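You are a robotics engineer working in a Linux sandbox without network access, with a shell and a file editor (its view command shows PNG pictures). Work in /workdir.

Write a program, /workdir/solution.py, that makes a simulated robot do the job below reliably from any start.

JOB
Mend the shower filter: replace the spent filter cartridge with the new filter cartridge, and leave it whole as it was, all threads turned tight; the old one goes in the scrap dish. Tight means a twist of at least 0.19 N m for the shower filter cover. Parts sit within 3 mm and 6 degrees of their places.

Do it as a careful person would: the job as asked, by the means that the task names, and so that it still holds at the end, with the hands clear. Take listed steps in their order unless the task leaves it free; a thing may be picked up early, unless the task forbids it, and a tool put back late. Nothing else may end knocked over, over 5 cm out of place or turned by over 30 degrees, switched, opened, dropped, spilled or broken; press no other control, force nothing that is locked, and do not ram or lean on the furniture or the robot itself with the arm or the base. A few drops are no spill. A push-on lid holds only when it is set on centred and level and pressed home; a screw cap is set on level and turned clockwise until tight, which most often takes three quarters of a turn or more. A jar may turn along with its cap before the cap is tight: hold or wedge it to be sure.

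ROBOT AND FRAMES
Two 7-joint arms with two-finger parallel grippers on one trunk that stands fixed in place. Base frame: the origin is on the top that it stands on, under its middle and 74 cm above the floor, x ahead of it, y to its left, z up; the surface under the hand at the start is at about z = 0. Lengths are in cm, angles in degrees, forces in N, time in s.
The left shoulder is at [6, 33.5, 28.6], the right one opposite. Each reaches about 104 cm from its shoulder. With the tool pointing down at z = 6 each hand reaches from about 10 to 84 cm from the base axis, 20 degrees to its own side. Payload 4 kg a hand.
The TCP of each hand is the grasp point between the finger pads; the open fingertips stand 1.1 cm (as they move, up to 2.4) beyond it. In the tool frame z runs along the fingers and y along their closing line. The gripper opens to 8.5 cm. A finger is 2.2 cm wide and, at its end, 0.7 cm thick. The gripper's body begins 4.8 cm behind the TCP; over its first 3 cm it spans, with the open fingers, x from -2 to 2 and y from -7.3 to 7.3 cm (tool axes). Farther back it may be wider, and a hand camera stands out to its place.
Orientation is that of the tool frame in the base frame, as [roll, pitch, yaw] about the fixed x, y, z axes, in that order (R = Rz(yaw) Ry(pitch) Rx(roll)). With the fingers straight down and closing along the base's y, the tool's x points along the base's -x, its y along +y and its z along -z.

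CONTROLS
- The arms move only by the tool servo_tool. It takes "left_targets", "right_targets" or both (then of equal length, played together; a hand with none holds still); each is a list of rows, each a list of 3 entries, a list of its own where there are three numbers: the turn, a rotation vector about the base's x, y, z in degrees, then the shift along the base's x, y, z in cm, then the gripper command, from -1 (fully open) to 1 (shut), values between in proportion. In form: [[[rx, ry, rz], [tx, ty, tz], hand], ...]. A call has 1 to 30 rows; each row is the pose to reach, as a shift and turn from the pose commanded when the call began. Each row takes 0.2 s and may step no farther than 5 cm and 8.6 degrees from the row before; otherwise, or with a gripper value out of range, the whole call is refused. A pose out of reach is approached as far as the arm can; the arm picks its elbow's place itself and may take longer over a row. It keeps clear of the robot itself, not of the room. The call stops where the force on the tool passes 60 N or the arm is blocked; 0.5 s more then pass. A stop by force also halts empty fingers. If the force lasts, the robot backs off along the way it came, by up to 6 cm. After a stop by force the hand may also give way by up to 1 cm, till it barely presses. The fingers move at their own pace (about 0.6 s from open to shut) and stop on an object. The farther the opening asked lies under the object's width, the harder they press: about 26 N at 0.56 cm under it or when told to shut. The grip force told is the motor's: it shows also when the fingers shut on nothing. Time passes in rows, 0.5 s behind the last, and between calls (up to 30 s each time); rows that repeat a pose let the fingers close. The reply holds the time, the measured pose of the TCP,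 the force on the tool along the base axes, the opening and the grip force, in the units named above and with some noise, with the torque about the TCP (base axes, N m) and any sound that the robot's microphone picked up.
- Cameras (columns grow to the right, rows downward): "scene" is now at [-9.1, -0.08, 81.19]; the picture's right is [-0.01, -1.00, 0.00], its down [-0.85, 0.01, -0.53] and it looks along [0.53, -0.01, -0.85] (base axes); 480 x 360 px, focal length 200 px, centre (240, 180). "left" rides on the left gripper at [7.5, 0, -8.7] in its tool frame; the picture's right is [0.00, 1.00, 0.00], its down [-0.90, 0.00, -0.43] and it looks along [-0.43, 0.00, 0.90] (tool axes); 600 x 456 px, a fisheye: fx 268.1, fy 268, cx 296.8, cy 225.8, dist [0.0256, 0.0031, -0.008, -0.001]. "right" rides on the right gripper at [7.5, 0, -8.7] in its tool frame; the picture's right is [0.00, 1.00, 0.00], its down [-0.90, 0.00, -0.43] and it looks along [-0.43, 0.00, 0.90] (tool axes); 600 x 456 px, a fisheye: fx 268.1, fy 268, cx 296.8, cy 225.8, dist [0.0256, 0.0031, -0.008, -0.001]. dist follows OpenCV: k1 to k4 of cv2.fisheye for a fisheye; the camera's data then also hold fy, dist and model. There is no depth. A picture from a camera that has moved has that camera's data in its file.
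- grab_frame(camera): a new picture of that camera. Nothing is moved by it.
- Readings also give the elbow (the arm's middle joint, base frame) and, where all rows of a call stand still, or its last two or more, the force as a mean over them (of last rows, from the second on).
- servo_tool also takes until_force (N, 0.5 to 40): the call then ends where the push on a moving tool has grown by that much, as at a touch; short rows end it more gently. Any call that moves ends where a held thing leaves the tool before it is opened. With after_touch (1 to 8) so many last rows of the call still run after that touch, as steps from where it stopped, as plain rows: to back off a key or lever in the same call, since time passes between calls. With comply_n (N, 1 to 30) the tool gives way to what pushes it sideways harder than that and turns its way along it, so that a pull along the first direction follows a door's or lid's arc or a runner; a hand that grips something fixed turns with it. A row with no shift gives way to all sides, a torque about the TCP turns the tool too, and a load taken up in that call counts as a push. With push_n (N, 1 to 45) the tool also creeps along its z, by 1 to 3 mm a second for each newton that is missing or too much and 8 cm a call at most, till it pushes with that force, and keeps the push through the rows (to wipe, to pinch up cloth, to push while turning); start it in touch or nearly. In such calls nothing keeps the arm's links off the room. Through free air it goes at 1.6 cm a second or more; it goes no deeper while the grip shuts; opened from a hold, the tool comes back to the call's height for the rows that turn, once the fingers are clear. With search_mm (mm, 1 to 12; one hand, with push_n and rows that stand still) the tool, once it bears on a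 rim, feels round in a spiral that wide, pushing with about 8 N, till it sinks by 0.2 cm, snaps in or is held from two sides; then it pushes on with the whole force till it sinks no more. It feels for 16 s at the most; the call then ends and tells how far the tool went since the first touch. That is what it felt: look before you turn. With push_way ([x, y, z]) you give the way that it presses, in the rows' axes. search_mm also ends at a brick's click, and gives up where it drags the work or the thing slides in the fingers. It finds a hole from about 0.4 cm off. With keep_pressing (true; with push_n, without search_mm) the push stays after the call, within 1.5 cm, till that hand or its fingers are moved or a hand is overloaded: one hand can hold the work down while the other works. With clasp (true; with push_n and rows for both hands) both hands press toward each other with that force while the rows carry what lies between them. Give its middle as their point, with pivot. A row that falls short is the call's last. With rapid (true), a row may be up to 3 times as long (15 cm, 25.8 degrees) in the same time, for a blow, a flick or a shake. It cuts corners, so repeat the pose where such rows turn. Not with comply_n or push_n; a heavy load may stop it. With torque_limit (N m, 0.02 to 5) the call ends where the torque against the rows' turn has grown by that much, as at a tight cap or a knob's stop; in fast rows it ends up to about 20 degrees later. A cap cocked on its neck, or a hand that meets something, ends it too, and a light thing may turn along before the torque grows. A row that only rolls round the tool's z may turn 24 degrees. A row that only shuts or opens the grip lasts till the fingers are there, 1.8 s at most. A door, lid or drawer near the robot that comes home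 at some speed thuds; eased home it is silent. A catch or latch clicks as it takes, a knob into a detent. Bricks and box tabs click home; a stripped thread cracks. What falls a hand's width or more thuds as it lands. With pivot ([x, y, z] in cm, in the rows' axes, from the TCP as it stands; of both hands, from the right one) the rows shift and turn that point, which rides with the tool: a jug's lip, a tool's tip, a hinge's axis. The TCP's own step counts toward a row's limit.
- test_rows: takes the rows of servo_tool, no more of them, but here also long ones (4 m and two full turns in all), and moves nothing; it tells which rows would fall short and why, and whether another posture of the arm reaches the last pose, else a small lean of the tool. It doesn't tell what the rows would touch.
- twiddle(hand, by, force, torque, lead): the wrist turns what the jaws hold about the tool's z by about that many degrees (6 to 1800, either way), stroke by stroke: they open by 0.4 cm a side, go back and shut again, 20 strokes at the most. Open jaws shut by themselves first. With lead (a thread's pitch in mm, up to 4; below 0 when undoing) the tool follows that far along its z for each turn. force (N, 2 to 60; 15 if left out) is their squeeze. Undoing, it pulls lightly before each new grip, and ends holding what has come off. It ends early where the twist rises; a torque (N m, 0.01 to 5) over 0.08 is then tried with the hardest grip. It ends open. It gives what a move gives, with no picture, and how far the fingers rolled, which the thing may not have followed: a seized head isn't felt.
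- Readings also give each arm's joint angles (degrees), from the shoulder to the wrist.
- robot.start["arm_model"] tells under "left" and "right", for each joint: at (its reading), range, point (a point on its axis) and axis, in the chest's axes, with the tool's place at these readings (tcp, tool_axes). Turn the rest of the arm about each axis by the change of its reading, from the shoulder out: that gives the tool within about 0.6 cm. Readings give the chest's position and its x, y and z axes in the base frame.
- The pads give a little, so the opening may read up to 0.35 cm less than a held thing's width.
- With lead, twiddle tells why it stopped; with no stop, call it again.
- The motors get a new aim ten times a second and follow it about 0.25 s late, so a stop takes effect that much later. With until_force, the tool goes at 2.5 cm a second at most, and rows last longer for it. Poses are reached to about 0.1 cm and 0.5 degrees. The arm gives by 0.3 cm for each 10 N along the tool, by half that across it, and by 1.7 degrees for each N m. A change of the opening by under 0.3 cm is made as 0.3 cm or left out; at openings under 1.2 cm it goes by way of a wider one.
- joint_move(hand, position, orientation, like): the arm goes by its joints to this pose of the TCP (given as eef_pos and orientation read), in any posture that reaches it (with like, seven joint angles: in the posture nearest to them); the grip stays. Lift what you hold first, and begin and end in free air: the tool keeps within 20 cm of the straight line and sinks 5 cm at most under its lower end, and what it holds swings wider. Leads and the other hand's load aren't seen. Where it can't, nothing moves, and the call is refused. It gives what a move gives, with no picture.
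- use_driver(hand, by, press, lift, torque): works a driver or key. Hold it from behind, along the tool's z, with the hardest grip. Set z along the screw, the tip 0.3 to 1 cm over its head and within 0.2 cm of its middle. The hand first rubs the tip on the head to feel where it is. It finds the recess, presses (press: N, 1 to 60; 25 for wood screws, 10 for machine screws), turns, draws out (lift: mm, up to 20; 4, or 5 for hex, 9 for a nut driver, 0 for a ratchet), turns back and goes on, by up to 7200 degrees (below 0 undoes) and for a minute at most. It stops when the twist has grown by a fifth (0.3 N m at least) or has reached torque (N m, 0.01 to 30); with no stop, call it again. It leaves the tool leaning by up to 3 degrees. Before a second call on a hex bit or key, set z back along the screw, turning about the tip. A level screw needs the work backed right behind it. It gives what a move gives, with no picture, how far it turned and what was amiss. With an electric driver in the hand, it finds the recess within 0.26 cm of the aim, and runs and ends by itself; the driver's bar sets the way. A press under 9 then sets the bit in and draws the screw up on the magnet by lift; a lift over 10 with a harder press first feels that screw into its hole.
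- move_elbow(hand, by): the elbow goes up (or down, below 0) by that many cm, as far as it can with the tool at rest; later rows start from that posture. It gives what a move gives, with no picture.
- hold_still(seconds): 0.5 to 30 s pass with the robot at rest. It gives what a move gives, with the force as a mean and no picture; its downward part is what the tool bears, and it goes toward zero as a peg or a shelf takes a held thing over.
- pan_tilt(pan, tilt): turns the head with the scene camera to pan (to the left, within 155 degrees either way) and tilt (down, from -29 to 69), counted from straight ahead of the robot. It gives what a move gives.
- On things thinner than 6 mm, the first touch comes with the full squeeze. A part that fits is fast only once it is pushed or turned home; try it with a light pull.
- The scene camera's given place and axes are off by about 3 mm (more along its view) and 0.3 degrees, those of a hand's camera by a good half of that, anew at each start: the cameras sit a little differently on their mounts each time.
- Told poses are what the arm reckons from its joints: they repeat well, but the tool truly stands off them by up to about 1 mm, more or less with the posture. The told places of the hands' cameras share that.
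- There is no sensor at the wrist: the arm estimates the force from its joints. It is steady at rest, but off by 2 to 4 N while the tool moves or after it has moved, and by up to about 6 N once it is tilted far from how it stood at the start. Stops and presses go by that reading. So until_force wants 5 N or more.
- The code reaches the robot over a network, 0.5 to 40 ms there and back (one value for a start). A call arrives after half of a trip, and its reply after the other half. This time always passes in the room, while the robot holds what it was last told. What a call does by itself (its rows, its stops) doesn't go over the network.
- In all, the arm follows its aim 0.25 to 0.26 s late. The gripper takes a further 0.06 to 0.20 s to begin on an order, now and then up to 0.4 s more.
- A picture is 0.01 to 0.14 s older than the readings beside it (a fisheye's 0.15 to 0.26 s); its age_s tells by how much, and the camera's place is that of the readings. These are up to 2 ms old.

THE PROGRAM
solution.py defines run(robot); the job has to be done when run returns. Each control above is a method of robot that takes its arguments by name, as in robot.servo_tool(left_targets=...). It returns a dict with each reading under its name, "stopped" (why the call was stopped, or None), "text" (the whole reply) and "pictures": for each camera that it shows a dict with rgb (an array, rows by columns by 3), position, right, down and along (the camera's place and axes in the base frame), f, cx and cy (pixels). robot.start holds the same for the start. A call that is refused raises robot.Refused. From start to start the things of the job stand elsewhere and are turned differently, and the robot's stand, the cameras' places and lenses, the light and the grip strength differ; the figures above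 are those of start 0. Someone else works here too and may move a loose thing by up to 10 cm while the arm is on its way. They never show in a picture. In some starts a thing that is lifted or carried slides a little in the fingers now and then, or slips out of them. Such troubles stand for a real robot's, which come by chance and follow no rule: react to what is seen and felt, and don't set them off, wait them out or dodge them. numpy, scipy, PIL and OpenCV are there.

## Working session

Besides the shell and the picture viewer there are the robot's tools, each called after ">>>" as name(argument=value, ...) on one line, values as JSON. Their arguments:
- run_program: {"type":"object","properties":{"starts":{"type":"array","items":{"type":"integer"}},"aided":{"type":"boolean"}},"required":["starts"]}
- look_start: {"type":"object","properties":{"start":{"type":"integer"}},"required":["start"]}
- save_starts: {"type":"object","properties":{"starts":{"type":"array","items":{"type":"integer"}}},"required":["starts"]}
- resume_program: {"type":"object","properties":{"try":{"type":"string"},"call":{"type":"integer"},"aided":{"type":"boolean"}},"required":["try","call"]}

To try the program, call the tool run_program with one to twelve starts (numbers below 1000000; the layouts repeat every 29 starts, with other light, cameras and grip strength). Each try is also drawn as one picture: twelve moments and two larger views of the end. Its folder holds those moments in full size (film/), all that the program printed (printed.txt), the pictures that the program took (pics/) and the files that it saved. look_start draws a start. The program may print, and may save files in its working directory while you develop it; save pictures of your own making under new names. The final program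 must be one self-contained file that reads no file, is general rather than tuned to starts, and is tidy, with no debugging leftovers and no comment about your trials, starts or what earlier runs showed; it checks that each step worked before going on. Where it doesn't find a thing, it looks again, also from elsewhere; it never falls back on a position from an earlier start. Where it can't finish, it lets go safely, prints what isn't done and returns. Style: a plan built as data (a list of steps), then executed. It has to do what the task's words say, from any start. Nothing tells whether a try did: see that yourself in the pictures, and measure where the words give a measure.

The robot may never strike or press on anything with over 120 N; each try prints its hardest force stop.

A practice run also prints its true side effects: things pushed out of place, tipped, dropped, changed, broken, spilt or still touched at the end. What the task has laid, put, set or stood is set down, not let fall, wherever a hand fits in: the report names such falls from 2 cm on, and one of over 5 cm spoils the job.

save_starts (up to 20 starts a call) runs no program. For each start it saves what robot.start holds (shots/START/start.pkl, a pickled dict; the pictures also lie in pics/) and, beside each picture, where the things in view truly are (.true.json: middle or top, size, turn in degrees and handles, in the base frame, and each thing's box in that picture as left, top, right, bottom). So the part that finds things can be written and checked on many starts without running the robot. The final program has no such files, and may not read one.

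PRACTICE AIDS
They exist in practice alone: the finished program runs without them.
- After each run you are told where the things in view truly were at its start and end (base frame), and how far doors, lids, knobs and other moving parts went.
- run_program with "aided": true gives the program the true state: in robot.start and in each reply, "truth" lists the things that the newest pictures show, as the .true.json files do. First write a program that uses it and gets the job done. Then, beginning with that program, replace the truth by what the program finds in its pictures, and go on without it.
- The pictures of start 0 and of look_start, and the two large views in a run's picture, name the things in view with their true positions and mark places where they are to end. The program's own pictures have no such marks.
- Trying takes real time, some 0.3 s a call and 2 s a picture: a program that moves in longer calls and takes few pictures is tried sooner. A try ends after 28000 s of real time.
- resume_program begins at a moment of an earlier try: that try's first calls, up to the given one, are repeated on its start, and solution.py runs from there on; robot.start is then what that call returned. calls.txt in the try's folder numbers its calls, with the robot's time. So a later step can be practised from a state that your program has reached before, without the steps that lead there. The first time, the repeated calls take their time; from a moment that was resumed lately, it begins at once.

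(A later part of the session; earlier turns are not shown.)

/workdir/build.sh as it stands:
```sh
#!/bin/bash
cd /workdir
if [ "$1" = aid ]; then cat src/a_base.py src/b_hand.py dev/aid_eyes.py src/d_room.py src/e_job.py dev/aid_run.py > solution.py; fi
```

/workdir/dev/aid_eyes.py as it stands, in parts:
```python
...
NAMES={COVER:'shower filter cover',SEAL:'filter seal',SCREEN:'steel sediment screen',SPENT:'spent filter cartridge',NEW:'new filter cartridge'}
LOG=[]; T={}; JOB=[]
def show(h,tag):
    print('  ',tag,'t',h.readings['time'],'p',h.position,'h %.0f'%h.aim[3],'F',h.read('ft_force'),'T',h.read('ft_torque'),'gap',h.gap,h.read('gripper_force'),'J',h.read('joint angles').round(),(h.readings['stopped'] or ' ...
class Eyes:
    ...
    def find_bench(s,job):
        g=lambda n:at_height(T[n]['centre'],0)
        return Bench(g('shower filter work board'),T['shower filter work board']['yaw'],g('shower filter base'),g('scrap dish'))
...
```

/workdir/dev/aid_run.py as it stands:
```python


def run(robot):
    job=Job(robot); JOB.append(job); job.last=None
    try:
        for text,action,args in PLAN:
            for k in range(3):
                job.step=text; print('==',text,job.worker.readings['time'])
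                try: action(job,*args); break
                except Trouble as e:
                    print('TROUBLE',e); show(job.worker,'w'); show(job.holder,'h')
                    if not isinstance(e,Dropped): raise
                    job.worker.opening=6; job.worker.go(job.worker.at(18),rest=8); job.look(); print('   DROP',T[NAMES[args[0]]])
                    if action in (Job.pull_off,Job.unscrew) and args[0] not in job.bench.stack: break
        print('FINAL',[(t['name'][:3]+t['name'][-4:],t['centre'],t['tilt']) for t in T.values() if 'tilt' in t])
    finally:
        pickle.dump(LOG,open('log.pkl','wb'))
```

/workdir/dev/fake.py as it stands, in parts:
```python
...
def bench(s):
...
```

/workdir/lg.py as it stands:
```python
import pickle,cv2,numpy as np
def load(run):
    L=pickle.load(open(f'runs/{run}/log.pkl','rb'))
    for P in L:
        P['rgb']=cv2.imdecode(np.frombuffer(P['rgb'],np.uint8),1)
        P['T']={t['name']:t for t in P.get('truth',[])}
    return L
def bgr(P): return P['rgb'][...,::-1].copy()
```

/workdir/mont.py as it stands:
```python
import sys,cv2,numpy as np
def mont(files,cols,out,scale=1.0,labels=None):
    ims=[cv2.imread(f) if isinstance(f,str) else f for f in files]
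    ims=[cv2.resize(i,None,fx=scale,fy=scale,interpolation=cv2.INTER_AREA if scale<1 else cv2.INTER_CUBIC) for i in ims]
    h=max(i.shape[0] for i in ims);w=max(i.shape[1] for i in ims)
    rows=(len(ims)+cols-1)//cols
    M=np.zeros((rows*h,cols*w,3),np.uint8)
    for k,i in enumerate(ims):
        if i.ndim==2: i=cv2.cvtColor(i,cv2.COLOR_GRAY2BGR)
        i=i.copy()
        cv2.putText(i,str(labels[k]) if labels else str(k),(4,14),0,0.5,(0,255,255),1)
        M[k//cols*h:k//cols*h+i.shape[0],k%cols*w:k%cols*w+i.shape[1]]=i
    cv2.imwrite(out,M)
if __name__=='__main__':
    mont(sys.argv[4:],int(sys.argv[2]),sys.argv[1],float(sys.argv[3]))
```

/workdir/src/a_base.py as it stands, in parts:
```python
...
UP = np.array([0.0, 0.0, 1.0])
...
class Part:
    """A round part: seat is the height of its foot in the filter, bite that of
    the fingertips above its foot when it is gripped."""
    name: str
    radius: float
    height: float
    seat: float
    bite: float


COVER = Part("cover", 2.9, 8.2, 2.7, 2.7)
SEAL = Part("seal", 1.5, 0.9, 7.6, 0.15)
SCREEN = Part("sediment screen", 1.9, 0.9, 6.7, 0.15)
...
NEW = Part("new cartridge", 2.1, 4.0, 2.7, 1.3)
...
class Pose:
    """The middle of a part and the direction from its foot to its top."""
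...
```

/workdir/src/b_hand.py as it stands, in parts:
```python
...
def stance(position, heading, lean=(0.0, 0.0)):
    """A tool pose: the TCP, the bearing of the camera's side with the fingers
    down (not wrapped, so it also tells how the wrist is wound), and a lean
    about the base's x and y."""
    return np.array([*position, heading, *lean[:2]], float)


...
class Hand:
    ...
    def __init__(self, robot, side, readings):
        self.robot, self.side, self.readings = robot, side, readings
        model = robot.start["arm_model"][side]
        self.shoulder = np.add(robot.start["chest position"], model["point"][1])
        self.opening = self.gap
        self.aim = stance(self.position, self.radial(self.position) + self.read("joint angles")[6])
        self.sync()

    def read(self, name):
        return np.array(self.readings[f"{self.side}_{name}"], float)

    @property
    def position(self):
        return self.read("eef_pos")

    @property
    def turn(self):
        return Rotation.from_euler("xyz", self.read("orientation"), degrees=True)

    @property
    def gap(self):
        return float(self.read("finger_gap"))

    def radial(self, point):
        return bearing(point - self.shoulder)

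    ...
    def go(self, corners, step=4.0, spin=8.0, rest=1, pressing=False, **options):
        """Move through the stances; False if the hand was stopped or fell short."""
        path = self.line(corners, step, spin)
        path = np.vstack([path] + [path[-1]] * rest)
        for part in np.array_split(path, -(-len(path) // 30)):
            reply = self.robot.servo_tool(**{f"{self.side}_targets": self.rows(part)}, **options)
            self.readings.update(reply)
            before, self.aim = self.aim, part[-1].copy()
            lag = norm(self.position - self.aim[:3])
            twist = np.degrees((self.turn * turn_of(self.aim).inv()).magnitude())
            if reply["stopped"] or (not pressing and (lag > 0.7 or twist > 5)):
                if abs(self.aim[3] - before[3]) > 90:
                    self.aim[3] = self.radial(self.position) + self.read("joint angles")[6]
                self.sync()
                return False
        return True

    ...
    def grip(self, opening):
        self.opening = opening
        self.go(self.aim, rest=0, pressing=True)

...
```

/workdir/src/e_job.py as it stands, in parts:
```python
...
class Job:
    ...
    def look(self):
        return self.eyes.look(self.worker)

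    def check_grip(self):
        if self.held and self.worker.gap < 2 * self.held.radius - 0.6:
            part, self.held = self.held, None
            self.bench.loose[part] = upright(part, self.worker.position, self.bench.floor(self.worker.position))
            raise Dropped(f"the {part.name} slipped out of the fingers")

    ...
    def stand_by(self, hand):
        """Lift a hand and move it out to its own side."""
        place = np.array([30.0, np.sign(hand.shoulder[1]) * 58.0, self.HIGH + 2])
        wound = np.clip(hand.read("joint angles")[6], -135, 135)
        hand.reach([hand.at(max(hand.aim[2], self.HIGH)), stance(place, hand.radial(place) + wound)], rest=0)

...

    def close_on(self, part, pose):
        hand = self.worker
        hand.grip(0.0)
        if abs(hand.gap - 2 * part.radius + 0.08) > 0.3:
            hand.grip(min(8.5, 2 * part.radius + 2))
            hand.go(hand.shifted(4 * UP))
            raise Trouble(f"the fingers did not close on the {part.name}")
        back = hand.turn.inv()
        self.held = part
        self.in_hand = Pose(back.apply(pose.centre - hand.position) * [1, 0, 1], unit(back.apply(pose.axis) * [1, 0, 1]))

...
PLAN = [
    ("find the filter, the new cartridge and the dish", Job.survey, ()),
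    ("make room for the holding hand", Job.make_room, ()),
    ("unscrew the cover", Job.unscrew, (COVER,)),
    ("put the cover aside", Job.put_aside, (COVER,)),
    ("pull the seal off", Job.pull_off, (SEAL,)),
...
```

```bash
cd /workdir && python - <<'E'
s=open('src/b_hand.py').read()
s=s.replace('''        self.opening = self.gap
        self.aim = stance(self.position, self.radial(self.position) + self.read("joint angles")[6])
''','''        self.roll_sign = np.sign(model["axis"][6][2])
        self.opening = self.gap
        self.aim = stance(self.position, self.radial(self.position) + self.wound)
''')
s=s.replace('''    def radial(self, point):''','''    @property
    def wound(self):
        """How far the wrist's roll has taken the heading from the arm's own direction."""
        return self.roll_sign * self.read("joint angles")[6]

    def radial(self, point):''')
s=s.replace('self.aim[3] = self.radial(self.position) + self.read("joint angles")[6]','self.aim[3] = self.radial(self.position) + self.wound')
open('src/b_hand.py','w').write(s)
s=open('src/e_job.py').read()
s=s.replace('np.clip(hand.read("joint angles")[6], -135, 135)','np.clip(hand.wound, -135, 135)')
open('src/e_job.py','w').write(s)
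E
./build.sh aid; grep -n "joint angles" solution.py | cut -c1-120
```

```text
170:        return self.roll_sign * self.read("joint angles")[6]
283:    print('  ',tag,'t',h.readings['time'],'p',h.position,'h %.0f'%h.aim[3],'F',h.read('ft_force'),'T',h.read('ft_tor
```

>>> run_program(starts=[5,6,22], aided=true)

```text
start 5: the program crashed; ended at 315 s after 223 calls; force stops 0; side effects: none; picture: runs/025_start5/film.png
truly, at the start (base frame, cm): new filter cartridge middle [35.2, -3.1, 2.9], turned 161.0 degrees; shower filter cover middle [39.9, -19.0, 6.8], turned 90.0 degrees; scrap top [39.3, 23.0, 1.3], turned 90.0 degrees; scrap dish middle [39.3, 23.0, 2.2], turned 90.0 degrees; shower filter work board middle [37.5, -1.0, 0.9], turned 90.0 degrees; shower filter leaflet middle [16.0, 3.9, 13.3], turned 91.0 degrees; shower filter base middle [39.9, -19.0, 4.8], turned 90.0 degrees
truly, at the end (base frame, cm): new filter cartridge middle [39.9, -19.0, 4.7], turned 161.0 degrees; steel sediment screen middle [39.9, -19.0, 7.2], turned 124.0 degrees; filter seal middle [41.1, -7.5, 1.4], turned 140.0 degrees; shower filter cover middle [41.2, -31.5, 5.0], turned 120.0 degrees; spent filter cartridge middle [39.3, 22.9, 3.3], turned 125.0 degrees; scrap top [39.3, 22.9, 1.3], turned 90.0 degrees; shower filter work board middle [37.5, -1.1, 0.9], turned 90.0 degrees; shower filter base middle [39.9, -19.0, 4.8], turned 90.0 degrees; shower filter leaflet middle [16.0, 3.9, 13.3], turned 91.0 degrees; scrap dish middle [39.3, 22.9, 2.2], turned 90.0 degrees
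.91 -19.12   9.13] [  2.7  -0.5 -11.8] holder -0.04 [-0.3  4.  13.5]
   pull [ 39.89 -19.12   9.86] [  2.9  -0.5 -10.5] holder -0.04 [-0.5  4.3 13.9]
   pull [ 39.89 -19.12  10.63] [  2.9  -2.5 -11.2] holder -0.03 [-0.4  4.4 14. ]
   pull [ 39.85 -19.14  11.35] [  2.3  -0.2 -10.2] holder -0.03 [-0.2  4.2 13.6]
   pull [ 39.85 -19.09  12.6 ] [-1.8 -0.2 -1.1] holder -0.03 [ 0.   4.6 14.2]
   pull [ 39.93 -19.03  13.1 ] [-2.3 -0.8 -0.7] holder -0.05 [ 1.1  3.3 13.8]
== lay the spent cartridge in the dish 224.6
== fit the new cartridge 236.2
   fit new cartridge touched True short 5.64 t 256.5 p [ 39.85 -19.01  11.85] h -45 F [-1.  -0.2 -0.7] T [ 0.25 -0.24  0.04] gap 4.13 25.9 J [  1.  27. -28. 117.  19.  41. -87.]  
   push 5.43 0.48 [-1.2 -1.3 10.2]
   push 4.74 0.49 [-1.8 -1.1 10.8]
   push 4.05 0.5 [-3.2 -2.  10.4]
   push 3.3 0.45 [-3.2 -2.8 10.2]
   push 2.62 0.47 [-4.7 -1.7 10.9]
   push 1.92 0.47 [-4.3 -2.1 11.3]
   push 1.27 0.52 [-3.3 -0.5 11.3]
   push 0.47 0.42 [-2.1 -0.1 11. ]
   push 0.02 0.52 [-2.6  0.2 11.2]
   home touch 0.02
   home -0.04 [-4.6 -1.6 28.9]
== put the screen back 277.7
   fit sediment screen touched True short 0.04 t 295.5 p [ 39.85 -18.96   9.13] h -45 F [-1.2 -1.1  1.1] T [ 0.43 -0.21  0.07] gap 3.71 25.9 J [  3.  30. -26. 119.  21.  36. -88.] stopped in row 9 (right hand): the force on the tool changed by as much as was asked; the  
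   home touch -0.01
   home -0.01 [-6.   0.3 27.9]
== put the seal back 306.9
TROUBLE the fingers did not close on the seal
   w t 314.8 p [41.11 -7.52  7.44] h -45 F [-0.2 -1.2 -1.7] T [ 0.39 -0.03 -0.02] gap 4.97 0.0 J [  21.   37.  -22.  106.   21.   40. -100.]  
   h t 314.8 p [29.95 58.01 38.02] h -89 F [ 2.2  1.4 -0.4] T [-0.31  0.4  -0.01] gap 8.05 0.1 J [-34.   4.  14.  89.  -1.  87. 137.]  
Traceback (most recent call last):
  File "solution.py", line 870, in run
    try: action(job,*args); break
         ~~~~~~^^^^^^^^^^^
  File "solution.py", line 793, in fit
    self.pick_up(part)
    ~~~~~~~~~~~~^^^^^^
  File "solution.py", line 564, in pick_up
    self.close_on(part, seen)
    ~~~~~~~~~~~~~^^^^^^^^^^^^
  File "solution.py", line 521, in close_on
    raise Trouble(f"the fingers did not close on the {part.name}")
<run_path>.Trouble: the fingers did not close on the seal

start 6: the program crashed; ended at 303 s after 222 calls; force stops 0; side effects: none; picture: runs/025_start6/film.png
truly, at the start (base frame, cm): new filter cartridge middle [21.1, 0.8, 2.9], turned -18.0 degrees; shower filter cover middle [20.1, 19.0, 6.8], turned -90.0 degrees; scrap top [20.7, -23.0, 1.3], turned -90.0 degrees; shower filter leaflet middle [48.2, -5.9, 13.3], turned -90.0 degrees; shower filter work board middle [22.5, 1.0, 0.9], turned -90.0 degrees; shower filter base middle [20.1, 19.0, 4.8], turned -90.0 degrees; scrap dish middle [20.7, -23.0, 2.2], turned -90.0 degrees
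truly, at the end (base frame, cm): new filter cartridge middle [20.0, 19.0, 4.7], turned -18.0 degrees; steel sediment screen middle [20.0, 19.0, 7.2], turned 152.0 degrees; filter seal middle [26.1, 9.2, 1.4], turned -145.0 degrees; shower filter cover middle [26.1, -10.5, 5.0], turned -68.0 degrees; spent filter cartridge middle [20.4, -23.2, 3.3], turned -164.0 degrees; scrap top [20.6, -23.0, 1.3], turned -90.0 degrees; shower filter work board middle [22.4, 1.0, 0.9], turned -90.0 degrees; shower filter base middle [20.0, 19.0, 4.8], turned -90.0 degrees; shower filter leaflet middle [48.2, -5.9, 13.3], turned -90.0 degrees; scrap dish middle [20.6, -23.0, 2.2], turned -90.0 degrees
   pull [19.99 18.82  8.9 ] [ 1.5  0.6 -5.6] holder -0.06 [ 5.9  4.1 23.2]
   pull [20.02 18.91  9.68] [ 1.1  1.6 -6.9] holder -0.06 [ 6.2  4.6 23.6]
   pull [19.98 18.87 10.71] [ 0.4  0.7 -4.7] holder -0.06 [ 5.9  4.1 23.4]
   pull [19.97 18.89 11.56] [ 0.7  1.5 -3.3] holder -0.06 [ 5.7  4.6 23.6]
   pull [19.96 18.84 12.5 ] [ 0.2  0.9 -1.2] holder -0.07 [ 5.5  4.5 23.6]
   pull [20.05 18.83 13.21] [ 0.1  0.7 -1.1] holder -0.07 [ 5.4  4.4 23.6]
== lay the spent cartridge in the dish 214.3
== fit the new cartridge 226.9
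   fit new cartridge touched True short 5.66 t 243.6 p [19.99 18.96 11.87] h 165 F [-0.2  1.   1.6] T [-0.17 -0.21 -0.13] gap 4.13 29.8 J [ 50.  50. -47.  81.  39.  65.  62.]  
   push 5.65 0.69 [-0.6 -2.9 13.8]
   push 5.07 0.81 [-0.3 -4.1 14.7]
   push 4.34 0.78 [-0.2 -3.3 15.6]
   push 3.62 0.76 [ 0.4 -2.8 15.7]
   push 2.99 0.83 [ 0.4 -3.1 15.3]
   push 2.32 0.86 [ 1.1 -3.3 16.2]
   push 1.53 0.77 [ 1.1 -1.9 16.2]
   push 0.87 0.81 [ 1.4 -2.3 16.4]
   push 0.27 0.77 [ 1.  -1.3 16.3]
   push 0.02 0.82 [ 0.7 -0.8 16.3]
   home touch -0.0
   home -0.07 [ 1.  -4.2 21.7]
== put the screen back 265.9
   fit sediment screen touched True short -0.02 t 283.9 p [20.04 18.9   9.1 ] h 45 F [0.  0.8 2. ] T [-0.06 -0.08 -0.29] gap 3.68 30.0 J [ 66.  44. -15.  84.  13.  53. -40.] stopped in row 9 (right hand): the force on the tool changed by as much as was asked; the  
   home touch -0.04
   home -0.05 [-0.7 -5.5 20.4]
== put the seal back 293.3
TROUBLE the fingers did not close on the seal
   w t 302.6 p [26.    9.09  7.49] h 150 F [ 1.1  0.2 -0.6] T [0.14 0.04 0.02] gap 4.96 0.0 J [ 39.  45. -40. 100.  37.  49.  54.]  
   h t 302.6 p [29.98 57.99 38.08] h -89 F [ 0.9 -0.1  0.6] T [ 0.23 -0.04  0.24] gap 8.03 0.1 J [-80.   7. -38.  87.   4.  87. 131.]  
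Traceback (most recent call last):
  File "solution.py", line 870, in run
    try: action(job,*args); break
         ~~~~~~^^^^^^^^^^^
  File "solution.py", line 793, in fit
    self.pick_up(part)
    ~~~~~~~~~~~~^^^^^^
  File "solution.py", line 564, in pick_up
    self.close_on(part, seen)
    ~~~~~~~~~~~~~^^^^^^^^^^^^
  File "solution.py", line 521, in close_on
    raise Trouble(f"the fingers did not close on the {part.name}")
<run_path>.Trouble: the fingers did not close on the seal

start 22: the program crashed; ended at 76 s after 42 calls; force stops 0; side effects: none; picture: runs/025_start22/film.png
truly, at the start (base frame, cm): new filter cartridge middle [36.9, -18.9, 2.9], turned 124.0 degrees; shower filter cover middle [26.0, -14.9, 6.8], turned 0.0 degrees; scrap top [68.0, -14.3, 1.3], turned 0.0 degrees; shower filter leaflet middle [37.7, 9.0, 13.3], turned -4.0 degrees; shower filter work board middle [44.0, -12.5, 0.9], turned 0.0 degrees; scrap dish middle [68.0, -14.3, 2.2], turned 0.0 degrees; shower filter base middle [26.0, -14.9, 4.8], turned 0.0 degrees
truly, at the end (base frame, cm): new filter cartridge middle [36.9, -18.9, 2.9], turned 124.0 degrees; steel sediment screen middle [26.0, -14.9, 7.2], turned 1.0 degrees; filter seal middle [26.0, -14.9, 8.1], turned 1.0 degrees; shower filter cover middle [20.4, -42.9, 2.9], turned -7.0 degrees; spent filter cartridge middle [26.0, -14.9, 4.7], turned 1.0 degrees; scrap top [68.0, -14.3, 1.3], turned 0.0 degrees; shower filter base middle [26.0, -14.9, 4.8], turned 1.0 degrees; shower filter work board middle [44.0, -12.5, 0.9], turned 0.0 degrees; shower filter leaflet middle [37.7, 9.0, 13.3], turned -4.0 degrees
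== find the filter, the new cartridge and the dish 0.0
== make room for the holding hand 23.5
== unscrew the cover 23.5
TROUBLE the cover slipped out of the fingers
   w t 72.7 p [ 24.41 -20.73  15.62] h 75 F [ 0.3 -2.   0.5] T [0.3  0.05 0.04] gap 0.23 1.8 J [ 100.   54.   64.   74.  -48.   80. -114.] stopped in row 5 (left hand): the held thing left the tool; the commanded pose is now the  
   h t 72.7 p [ 29.95 -58.02  38.01] h -180 F [ 2.5  1.8 -0.6] T [-0.44  0.41  0.1 ] gap 8.52 0.1 J [ -12.    4.   38.   90.   -3.   87. -130.] stopped in row 5 (left hand): the held thing left the tool; the commanded pose is now the  
   MOVED shower filter cover [26.0, -14.9, 6.8] [20.4, -42.9, 2.9] 89 t 75.0
   DROP {'name': 'shower filter cover', 'centre': [20.4, -42.9, 2.9], 'size': [5.8, 5.8, 8.2], 'yaw': -7.0, 'tilt': 89, 'foot_top_z': [-0.6, 6.3]}
== put the cover aside 75.0
   LYING {'name': 'shower filter cover', 'centre': [20.4, -42.9, 2.9], 'size': [5.8, 5.8, 8.2], 'yaw': -7.0, 'tilt': 89, 'foot_top_z': [-0.6, 6.3]}
Traceback (most recent call last):
  File "solution.py", line 870, in run
    try: action(job,*args); break
         ~~~~~~^^^^^^^^^^^
  File "solution.py", line 628, in put_aside
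    self.find(part)
    ~~~~~~~~~^^^^^^
  File "solution.py", line 495, in find
    pose = self.eyes.find_loose(self.look(), part, bench, guess, 40.0)
  File "solution.py", line 313, in find_loose
    if 25<t['tilt']<170: print('   LYING',t); raise RuntimeError('lying')
                                              ^^^^^^^^^^^^^^^^^^^^^^^^^^^
RuntimeError: lying
```

```bash
cd /workdir; cat runs/025_start5/printed.txt | cut -c1-220 | head -60; cat runs/025_start22/printed.txt | cut -c1-400 | head; tail -12 runs/025_start22/calls.txt
```

```text
== find the filter, the new cartridge and the dish 0.0
== make room for the holding hand 25.4
== unscrew the cover 25.4
== put the cover aside 73.0
== pull the seal off 80.4
   hold t 102.9 p [ 40.19 -18.33   3.88] h -110 F [ 1.6 -0.7 -1.2] T [-0.03  0.14 -0.21] gap 5.88 25.4 J [ 18.  68. -19.  91. -76.  49. 152.]  
   pull [ 39.86 -19.15  10.28] [  3.7   0.1 -11.1] holder 0.01 [-0.5  3.5 12.2]
   pull [ 39.91 -19.13  11.38] [-0.2 -0.1 -0.8] holder -0.03 [ 0.9  3.4 13.8]
   pull [ 39.9  -19.16  12.07] [-0.1  0.3 -1. ] holder -0.04 [ 0.9  3.6 13.9]
== put the seal aside 122.8
== take the screen off 130.2
   hold t 146.7 p [ 40.13 -18.36   3.92] h -110 F [ 2.4  0.2 -1. ] T [-0.08  0.3  -0.28] gap 5.88 26.1 J [ 17.  68. -21.  91. -75.  47. 152.]  
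   pull [ 39.93 -19.03   9.82] [ 0.3 -0.2 -0.5] holder -0.02 [ 1.4  2.8 12.2]
   pull [ 39.97 -18.99  10.55] [ 0.1 -3.3 -0.8] holder -0.02 [ 1.6  4.1 13.6]
   pull [ 39.91 -18.94  11.24] [-0.3 -0.6 -0.6] holder -0.02 [ 1.9  3.8 13.3]
   pull [ 39.94 -18.95  11.99] [-0.2 -0.6 -1.4] holder -0.02 [ 1.3  4.2 13.6]
== put the screen aside 167.6
== pull the spent cartridge off 175.6
   hold t 192.8 p [ 40.15 -18.41   3.9 ] h -110 F [ 1.2 -0.5 -0.9] T [ 0.    0.02 -0.19] gap 5.88 25.8 J [ 16.  69. -23.  91. -74.  46. 152.]  
   pull [ 39.91 -19.13   7.79] [  2.1   2.3 -10.2] holder -0.03 [ 0.   3.7 13.3]
   pull [ 39.89 -19.14   8.47] [  3.1   2.1 -11.9] holder -0.02 [-0.2  3.9 13.4]
   pull [ 39.85 -19.12   9.11] [  4.4  -0.1 -13.1] holder -0.02 [-0.5  4.2 14. ]
   pull [ 39.92 -19.15   8.  ] [  3.4   0.9 -11.1] holder -0.04 [-0.2  4.1 13.7]
   pull [ 39.91 -19.12   9.13] [  2.7  -0.5 -11.8] holder -0.04 [-0.3  4.  13.5]
   pull [ 39.89 -19.12   9.86] [  2.9  -0.5 -10.5] holder -0.04 [-0.5  4.3 13.9]
   pull [ 39.89 -19.12  10.63] [  2.9  -2.5 -11.2] holder -0.03 [-0.4  4.4 14. ]
   pull [ 39.85 -19.14  11.35] [  2.3  -0.2 -10.2] holder -0.03 [-0.2  4.2 13.6]
   pull [ 39.85 -19.09  12.6 ] [-1.8 -0.2 -1.1] holder -0.03 [ 0.   4.6 14.2]
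   pull [ 39.93 -19.03  13.1 ] [-2.3 -0.8 -0.7] holder -0.05 [ 1.1  3.3 13.8]
== lay the spent cartridge in the dish 224.6
== fit the new cartridge 236.2
   fit new cartridge touched True short 5.64 t 256.5 p [ 39.85 -19.01  11.85] h -45 F [-1.  -0.2 -0.7] T [ 0.25 -0.24  0.04] gap 4.13 25.9 J [  1.  27. -28. 117.  19.  41. -87.]  
   push 5.43 0.48 [-1.2 -1.3 10.2]
   push 4.74 0.49 [-1.8 -1.1 10.8]
   push 4.05 0.5 [-3.2 -2.  10.4]
   push 3.3 0.45 [-3.2 -2.8 10.2]
   push 2.62 0.47 [-4.7 -1.7 10.9]
   push 1.92 0.47 [-4.3 -2.1 11.3]
   push 1.27 0.52 [-3.3 -0.5 11.3]
   push 0.47 0.42 [-2.1 -0.1 11. ]
   push 0.02 0.52 [-2.6  0.2 11.2]
   home touch 0.02
   home -0.04 [-4.6 -1.6 28.9]
== put the screen back 277.7
   fit sediment screen touched True short 0.04 t 295.5 p [ 39.85 -18.96   9.13] h -45 F [-1.2 -1.1  1.1] T [ 0.43 -0.21  0.07] gap 3.71 25.9 J [  3.  30. -26. 119.  21.  36. -88.] stopped in row 9 (right hand): the force
   home touch -0.01
   home -0.01 [-6.   0.3 27.9]
== put the seal back 306.9
TROUBLE the fingers did not close on the seal
   w t 314.8 p [41.11 -7.52  7.44] h -45 F [-0.2 -1.2 -1.7] T [ 0.39 -0.03 -0.02] gap 4.97 0.0 J [  21.   37.  -22.  106.   21.   40. -100.]  
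   h t 314.8 p [29.95 58.01 38.02] h -89 F [ 2.2  1.4 -0.4] T [-0.31  0.4  -0.01] gap 8.05 0.1 J [-34.   4.  14.  89.  -1.  87. 137.]  
Traceback (most recent call last):
  File "solution.py", line 870, in run
    try: action(job,*args); break
         ~~~~~~^^^^^^^^^^^
  File "solution.py", line 793, in fit
== find the filter, the new cartridge and the dish 0.0
== make room for the holding hand 23.5
== unscrew the cover 23.5
TROUBLE the cover slipped out of the fingers
   w t 72.7 p [ 24.41 -20.73  15.62] h 75 F [ 0.3 -2.   0.5] T [0.3  0.05 0.04] gap 0.23 1.8 J [ 100.   54.   64.   74.  -48.   80. -114.] stopped in row 5 (left hand): the held thing left the tool; the commanded pose is now the  
   h t 72.7 p [ 29.95 -58.02  38.01] h -180 F [ 2.5  1.8 -0.6] T [-0.44  0.41  0.1 ] gap 8.52 0.1 J [ -12.    4.   38.   90.   -3.   87. -130.] stopped in row 5 (left hand): the held thing left the tool; the commanded pose is now the  
   MOVED shower filter cover [26.0, -14.9, 6.8] [20.4, -42.9, 2.9] 89 t 75.0
   DROP {'name': 'shower filter cover', 'centre': [20.4, -42.9, 2.9], 'size': [5.8, 5.8, 8.2], 'yaw': -7.0, 'tilt': 89, 'foot_top_z': [-0.6, 6.3]}
== put the cover aside 75.0
   LYING {'name': 'shower filter cover', 'centre': [20.4, -42.9, 2.9], 'size': [5.8, 5.8, 8.2], 'yaw': -7.0, 'tilt': 89, 'foot_top_z': [-0.6, 6.3]}
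31 57.1 s servo_tool
32 58.0 s servo_tool
33 62.4 s servo_tool
34 64.1 s servo_tool
35 68.5 s servo_tool
36 69.2 s servo_tool
37 71.2 s servo_tool
38 72.7 s servo_tool
39 75.0 s servo_tool
40 75.0 s grab_frame
41 76.4 s servo_tool
42 76.4 s grab_frame
```

View /workdir/runs/025_start22/film.png

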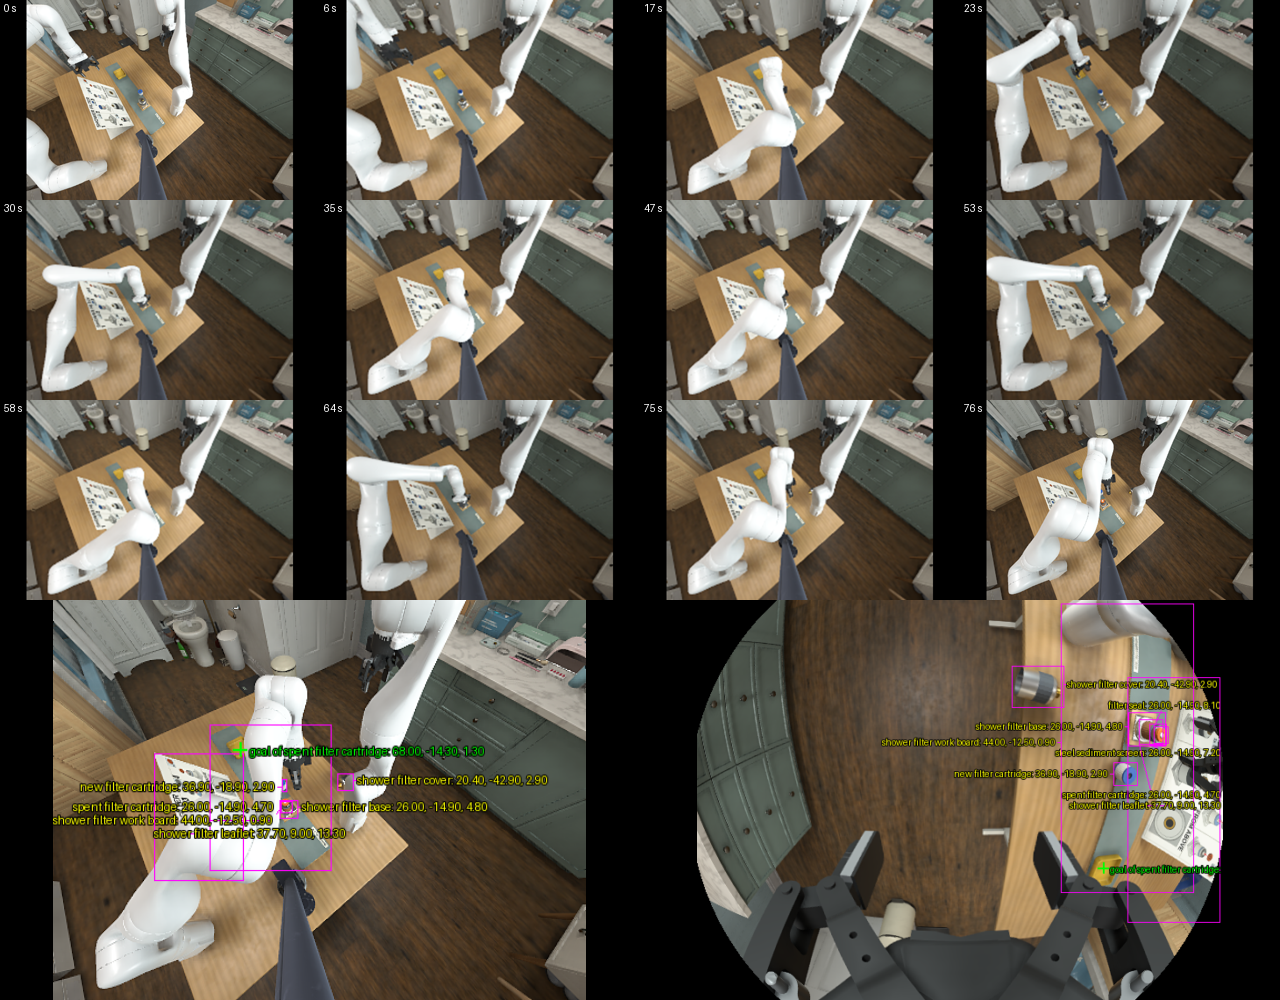

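```bash
cd /workdir && tail -12 runs/025_start5/calls.txt; python - <<'E'
from lg import *
from mont import mont
L=load('025_start5')
for i,P in enumerate(L): print(i,P['step'][:22],P['tag'],P['held'],P['gap'],P['tcp'].round(1))
mont([bgr(P) for P in L[9:15]]+[bgr(P) for P in L[-3:]],3,'v/a.png',0.7)
E
```

```text
212 302.9 s servo_tool
213 304.9 s servo_tool
214 305.8 s servo_tool
215 306.9 s servo_tool
216 306.9 s grab_frame
217 308.6 s servo_tool
218 308.7 s grab_frame
219 309.6 s servo_tool
220 310.9 s servo_tool
221 312.6 s servo_tool
222 313.7 s servo_tool
223 314.8 s servo_tool
0 find the filter, the n calibrate None 8.5 [ 37.2 -20.2  24. ]
1 find the filter, the n calibrate None 8.5 [ 33.4 -21.8  15. ]
2 find the filter, the n calibrate None 8.5 [ 40.  -19.   14.4]
3 find the filter, the n calibrate None 8.5 [ 40.  -19.   14.5]
4 find the filter, the n calibrate None 8.5 [ 40.  -18.9  14.5]
5 find the filter, the n find None 8.5 [39.6  2.  22. ]
6 unscrew the cover unscrew None 8.5 [ 39.9 -19.   14.5]
7 unscrew the cover unscrew cover 5.77 [ 45.7 -20.4  15.5]
8 put the cover aside set_down None 7.28 [ 41.1 -31.4  14. ]
9 pull the seal off pull_off None 4.76 [ 39.9 -19.   14. ]
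10 pull the seal off pull_off None 4.76 [ 39.8 -19.   13.5]
11 pull the seal off pull_off seal 2.97 [ 39.9 -19.1  13.4]
12 put the seal aside set_down None 4.55 [41.1 -7.5  7.2]
13 take the screen off pull_off None 5.63 [ 39.9 -19.1  14. ]
14 take the screen off pull_off None 5.63 [ 39.8 -19.   13.5]
15 take the screen off pull_off sediment screen 3.71 [ 39.9 -18.9  13.4]
16 put the screen aside set_down None 5.32 [37.4  4.6  7.1]
17 pull the spent cartrid pull_off None 6.05 [ 39.9 -19.   14. ]
18 pull the spent cartrid pull_off None 6.05 [ 39.9 -19.   13.5]
19 pull the spent cartrid pull_off spent cartridge 4.09 [ 39.9 -19.1  14.5]
20 lay the spent cartridg discard spent cartridge 4.09 [37.8 28.7 11.6]
21 lay the spent cartridg set_down None 5.71 [39.4 22.8 10.7]
22 fit the new cartridge pick_up None 6.61 [35.2 -3.2 10.1]
23 fit the new cartridge pick_up new cartridge 4.13 [35.2 -3.1  7. ]
24 fit the new cartridge fit new cartridge 4.13 [ 36.3 -15.6  14.6]
25 fit the new cartridge fit new cartridge 4.13 [ 39.9 -19.1  14.2]
26 fit the new cartridge fit new cartridge 4.13 [ 39.8 -18.9  12.8]
27 fit the new cartridge fit new cartridge 4.13 [ 39.8 -19.   11.8]
28 fit the new cartridge fit None 5.77 [ 39.9 -19.   13.5]
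29 fit the new cartridge press_home None 1.96 [ 39.9 -19.   13.5]
30 put the screen back pick_up None 6.23 [37.4  4.6  7.1]
31 put the screen back pick_up sediment screen 3.71 [37.4  4.5  5.9]
32 put the screen back fit sediment screen 3.71 [ 36.4 -15.4  13.4]
33 put the screen back fit sediment screen 3.71 [ 39.9 -18.9  13.1]
34 put the screen back fit sediment screen 3.71 [ 39.9 -19.   11.7]
35 put the screen back fit sediment screen 3.71 [ 39.8 -19.    9.1]
36 put the screen back fit None 5.32 [ 39.8 -19.   13.5]
37 put the screen back press_home None 1.96 [ 39.9 -19.   13.5]
38 put the seal back pick_up None 5.39 [41.  -7.5  7.2]
```

View /workdir/v/a.png

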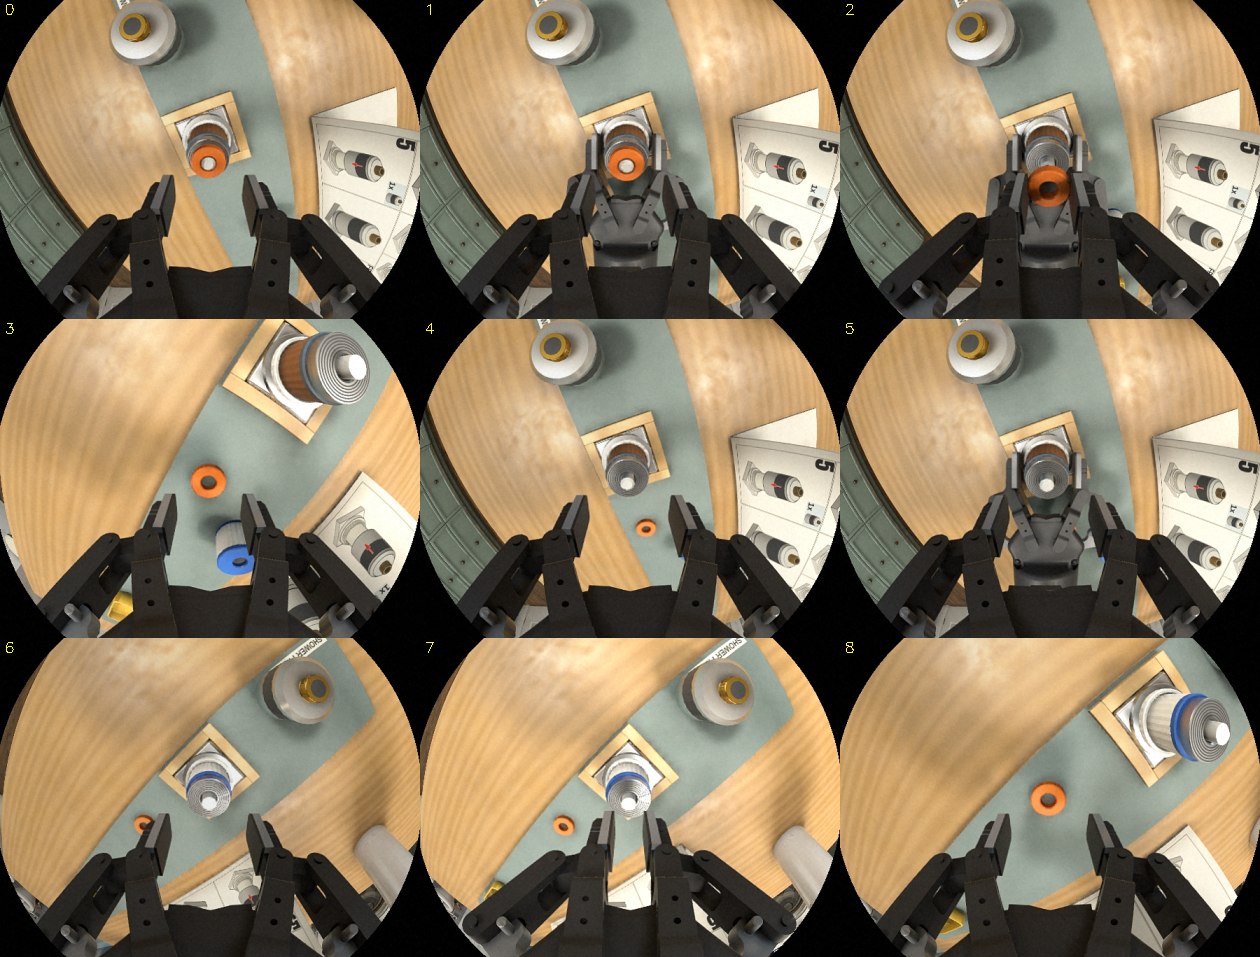

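```bash
cd /workdir && cat > solution.py <<'E'
def run(robot):
    print(robot.start['text'])
    rep=robot.grab_frame(camera='right'); print([t for t in rep['truth'] if 'seal' in t['name']])
E
```

```text
(no output)
```

>>> resume_program(try="025_start5", call=221, aided=true)

```text
start 5: the program ran to its end; ended at 313 s after 1 calls; force stops 0; side effects: sf seal is still touched; picture: runs/026_start5/film.png
truly, at the start (base frame, cm): new filter cartridge middle [35.2, -3.1, 2.9], turned 161.0 degrees; shower filter cover middle [39.9, -19.0, 6.8], turned 90.0 degrees; scrap top [39.3, 23.0, 1.3], turned 90.0 degrees; scrap dish middle [39.3, 23.0, 2.2], turned 90.0 degrees; shower filter work board middle [37.5, -1.0, 0.9], turned 90.0 degrees; shower filter leaflet middle [16.0, 3.9, 13.3], turned 91.0 degrees; shower filter base middle [39.9, -19.0, 4.8], turned 90.0 degrees
truly, at the end (base frame, cm): new filter cartridge middle [39.9, -19.0, 4.7], turned 161.0 degrees; steel sediment screen middle [39.9, -19.0, 7.2], turned 124.0 degrees; filter seal middle [41.1, -7.5, 1.4], turned 140.0 degrees; shower filter cover middle [41.2, -31.5, 5.0], turned 120.0 degrees; spent filter cartridge middle [39.3, 22.9, 3.3], turned 125.0 degrees; scrap top [39.3, 22.9, 1.3], turned 90.0 degrees; shower filter work board middle [37.5, -1.1, 0.9], turned 90.0 degrees; shower filter base middle [39.9, -19.0, 4.8], turned 90.0 degrees; shower filter leaflet middle [16.0, 3.9, 13.3], turned 91.0 degrees; scrap dish middle [39.3, 22.9, 2.2], turned 90.0 degrees
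time: 312.6
left_eef_pos: [29.92, 58.0, 38.04]
left_orientation: [-179.8, 0.3, -89.3]
left_ft_force: [2.2, 1.1, -0.2]
left_mean force: [2.17, 1.13, -0.2]
left_ft_torque: [-0.28, 0.41, 0.0]
left_finger_gap: 8.05
left_gripper_force: 0.1
left_joint angles: [-33.6, 3.9, 14.0, 89.1, -0.9, 86.8, 137.0]
left_elbow: [8.19, 35.11, 70.61]
right_eef_pos: [41.1, -7.53, 3.48]
right_orientation: [180.0, 0.0, -44.9]
right_ft_force: [-1.5, 0.2, 1.3]
right_mean force: [-1.44, -0.02, 0.93]
right_ft_torque: [0.14, -0.21, -0.09]
right_finger_gap: 2.55
right_gripper_force: 26.0
right_joint angles: [22.2, 41.6, -20.1, 108.0, 23.7, 34.5, -102.2]
right_elbow: [31.89, -23.01, 60.19]
right joints allow a turn about the tool's z of: [150.0, -320.0]
chest position: [-0.0, -0.0, 28.59]
chest axes: [[1.0, 0.0, 0.0], [0.0, 1.0, 0.0], [0.0, 0.0, 1.0]]
head pan, tilt: [5.7, 58.8]
[{'name': 'filter seal', 'centre': [41.1, -7.5, 1.4], 'size': [3.0, 3.0, 0.9], 'yaw': 140.0, 'tilt': 0, 'foot_top_z': [0.9, 1.8]}]
```

```bash
cd /workdir && cat > dev/res_head.py <<'E'


def revive(robot,start_side,stack,held=None,direction=None):
    job=Job(robot); JOB.append(job); job.last=None; job.step='resume'
    for c in ('scene','left','right'):
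        for t in robot.grab_frame(camera=c)['truth']: T[t['name']]=t
    job.worker,job.holder=job.hands if start_side=='left' else job.hands[::-1]
    job.bench=job.eyes.find_bench(job); job.bench.stack=list(stack)
    for p,n in NAMES.items():
        if p not in stack and p is not held and n in T: job.bench.loose[p]=Pose(np.array(T[n]['centre']),UP)
    if held:
        h=job.worker; h.opening=0.0; job.held=held
        job.in_hand=Pose(h.turn.inv().apply(np.array(T[NAMES[held]]['centre'])-h.position)*[1,0,1],-UP)
    return job
def dump(): pickle.dump(LOG,open('log.pkl','wb'))
E
cat > dev/r1.py <<'E'
def run(robot):
    job=revive(robot,'right',[NEW,SCREEN],SEAL); h=job.worker
    try:
        job.look(); show(h,'full')
        for o in (2.0,2.4,2.6,2.7,2.8,2.9,3.0,3.5,2.9,3.5,2.8,3.5,2.7,3.5,2.6,3.5,2.5):
            h.grip(o); h.go(h.aim,rest=2); print(o,h.gap,h.read('gripper_force'))
            if o in (2.4,2.8): job.look()
    finally: dump()
E
cat > build.sh <<'E'
#!/bin/bash
cd /workdir
if [ "$1" = aid ]; then cat src/a_base.py src/b_hand.py dev/aid_eyes.py src/d_room.py src/e_job.py dev/aid_run.py > solution.py; fi
if [ "$1" = res ]; then cat src/a_base.py src/b_hand.py dev/aid_eyes.py src/d_room.py src/e_job.py dev/res_head.py $2 > solution.py; fi
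E
./build.sh res dev/r1.py
```

```text
(no output)
```

>>> resume_program(try="025_start5", call=221, aided=true)

```text
start 5: the program ran to its end; ended at 349 s after 41 calls; force stops 0; side effects: sf seal is still touched; picture: runs/027_start5/film.png
truly, at the start (base frame, cm): new filter cartridge middle [35.2, -3.1, 2.9], turned 161.0 degrees; shower filter cover middle [39.9, -19.0, 6.8], turned 90.0 degrees; scrap top [39.3, 23.0, 1.3], turned 90.0 degrees; scrap dish middle [39.3, 23.0, 2.2], turned 90.0 degrees; shower filter work board middle [37.5, -1.0, 0.9], turned 90.0 degrees; shower filter leaflet middle [16.0, 3.9, 13.3], turned 91.0 degrees; shower filter base middle [39.9, -19.0, 4.8], turned 90.0 degrees
truly, at the end (base frame, cm): new filter cartridge middle [39.9, -19.0, 4.7], turned 161.0 degrees; steel sediment screen middle [39.9, -19.0, 7.2], turned 124.0 degrees; filter seal middle [41.1, -7.5, 1.4], turned 141.0 degrees; shower filter cover middle [41.2, -31.5, 5.0], turned 120.0 degrees; spent filter cartridge middle [39.3, 22.9, 3.3], turned 125.0 degrees; scrap top [39.3, 22.9, 1.3], turned 90.0 degrees; shower filter work board middle [37.5, -1.1, 0.9], turned 90.0 degrees; shower filter base middle [39.9, -19.0, 4.8], turned 90.0 degrees; shower filter leaflet middle [16.0, 3.9, 13.3], turned 91.0 degrees; scrap dish middle [39.3, 22.9, 2.2], turned 90.0 degrees
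   full t 312.6 p [41.1  -7.53  3.48] h -45 F [-1.5  0.2  1.3] T [ 0.14 -0.21 -0.09] gap 2.55 26.0 J [  22.   42.  -20.  108.   24.   34. -102.]  
2.0 2.69 18.5
2.4 2.76 10.7
2.6 2.83 7.0
2.7 2.87 3.9
2.8 2.87 4.2
2.9 2.97 1.7
3.0 2.97 1.4
3.5 3.53 0.0
2.9 3.01 1.2
3.5 3.46 0.0
2.8 2.9 3.1
3.5 3.46 0.1
2.7 2.87 4.9
3.5 3.46 0.1
2.6 2.83 6.5
3.5 3.53 0.1
2.5 2.8 8.3
```

```bash
cd /workdir && python - <<'E'
from lg import *
from mont import mont
L=load('027_start5'); L2=load('025_start5')
mont([bgr(P)[170:330,220:380] for P in L+[L2[11]]],5,'v/a.png',1.8,[P['gap'] for P in L+[L2[11]]])
E
```

```text
(no output)
```

View /workdir/v/a.png

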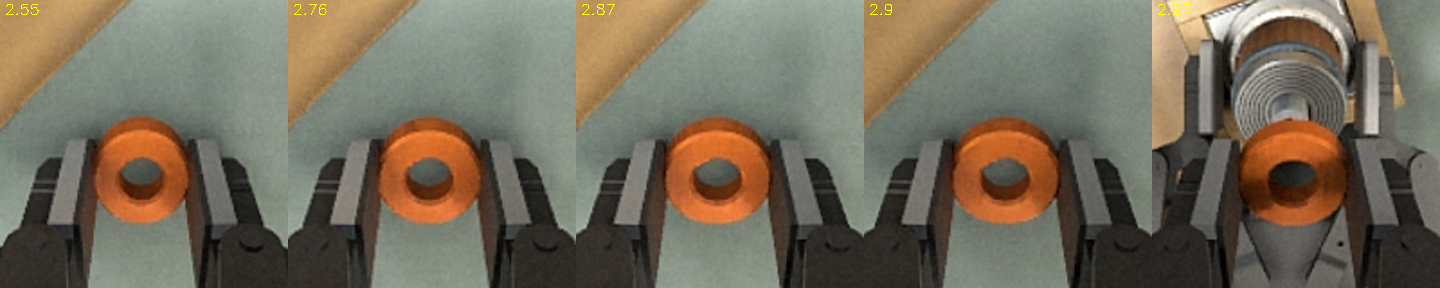

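```bash
cd /workdir && python - <<'E'
s=open('src/a_base.py').read()
s=s.replace('''    the fingertips above its foot when it is gripped."""''','''    the fingertips above its foot when it is gripped, and squeeze the opening
    asked for then (a soft part has to stay round)."""''').replace('''    bite: float
''','''    bite: float
    squeeze: float = 0.0
''').replace('Part("seal", 1.5, 0.9, 7.6, 0.15)','Part("seal", 1.5, 0.9, 7.6, 0.15, 2.4)')
open('src/a_base.py','w').write(s)
s=open('src/e_job.py').read()
s=s.replace("self.worker.gap < 2 * self.held.radius - 0.6:","self.worker.gap < max(self.held.radius, self.worker.opening + 0.15):")
s=s.replace('''    def close_on(self, part, pose):
        hand = self.worker
        hand.grip(0.0)
        if abs(hand.gap - 2 * part.radius + 0.08) > 0.3:''','''    def close_on(self, part, pose):
        hand = self.worker
        hand.grip(0.0 if part in self.bench.stack else part.squeeze)
        if abs(hand.gap - 2 * part.radius + 0.12) > 0.33:''')
open('src/e_job.py','w').write(s)
E
cat > dev/r2.py <<'E'
def run(robot):
    job=revive(robot,'right',[NEW,SCREEN]); h=job.worker
    try:
        for text,action,args in PLAN[-4:]:
            job.step=text; print('==',text,h.readings['time']); action(job,*args)
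    finally: dump()
E
./build.sh res dev/r2.py
```

```text
(no output)
```

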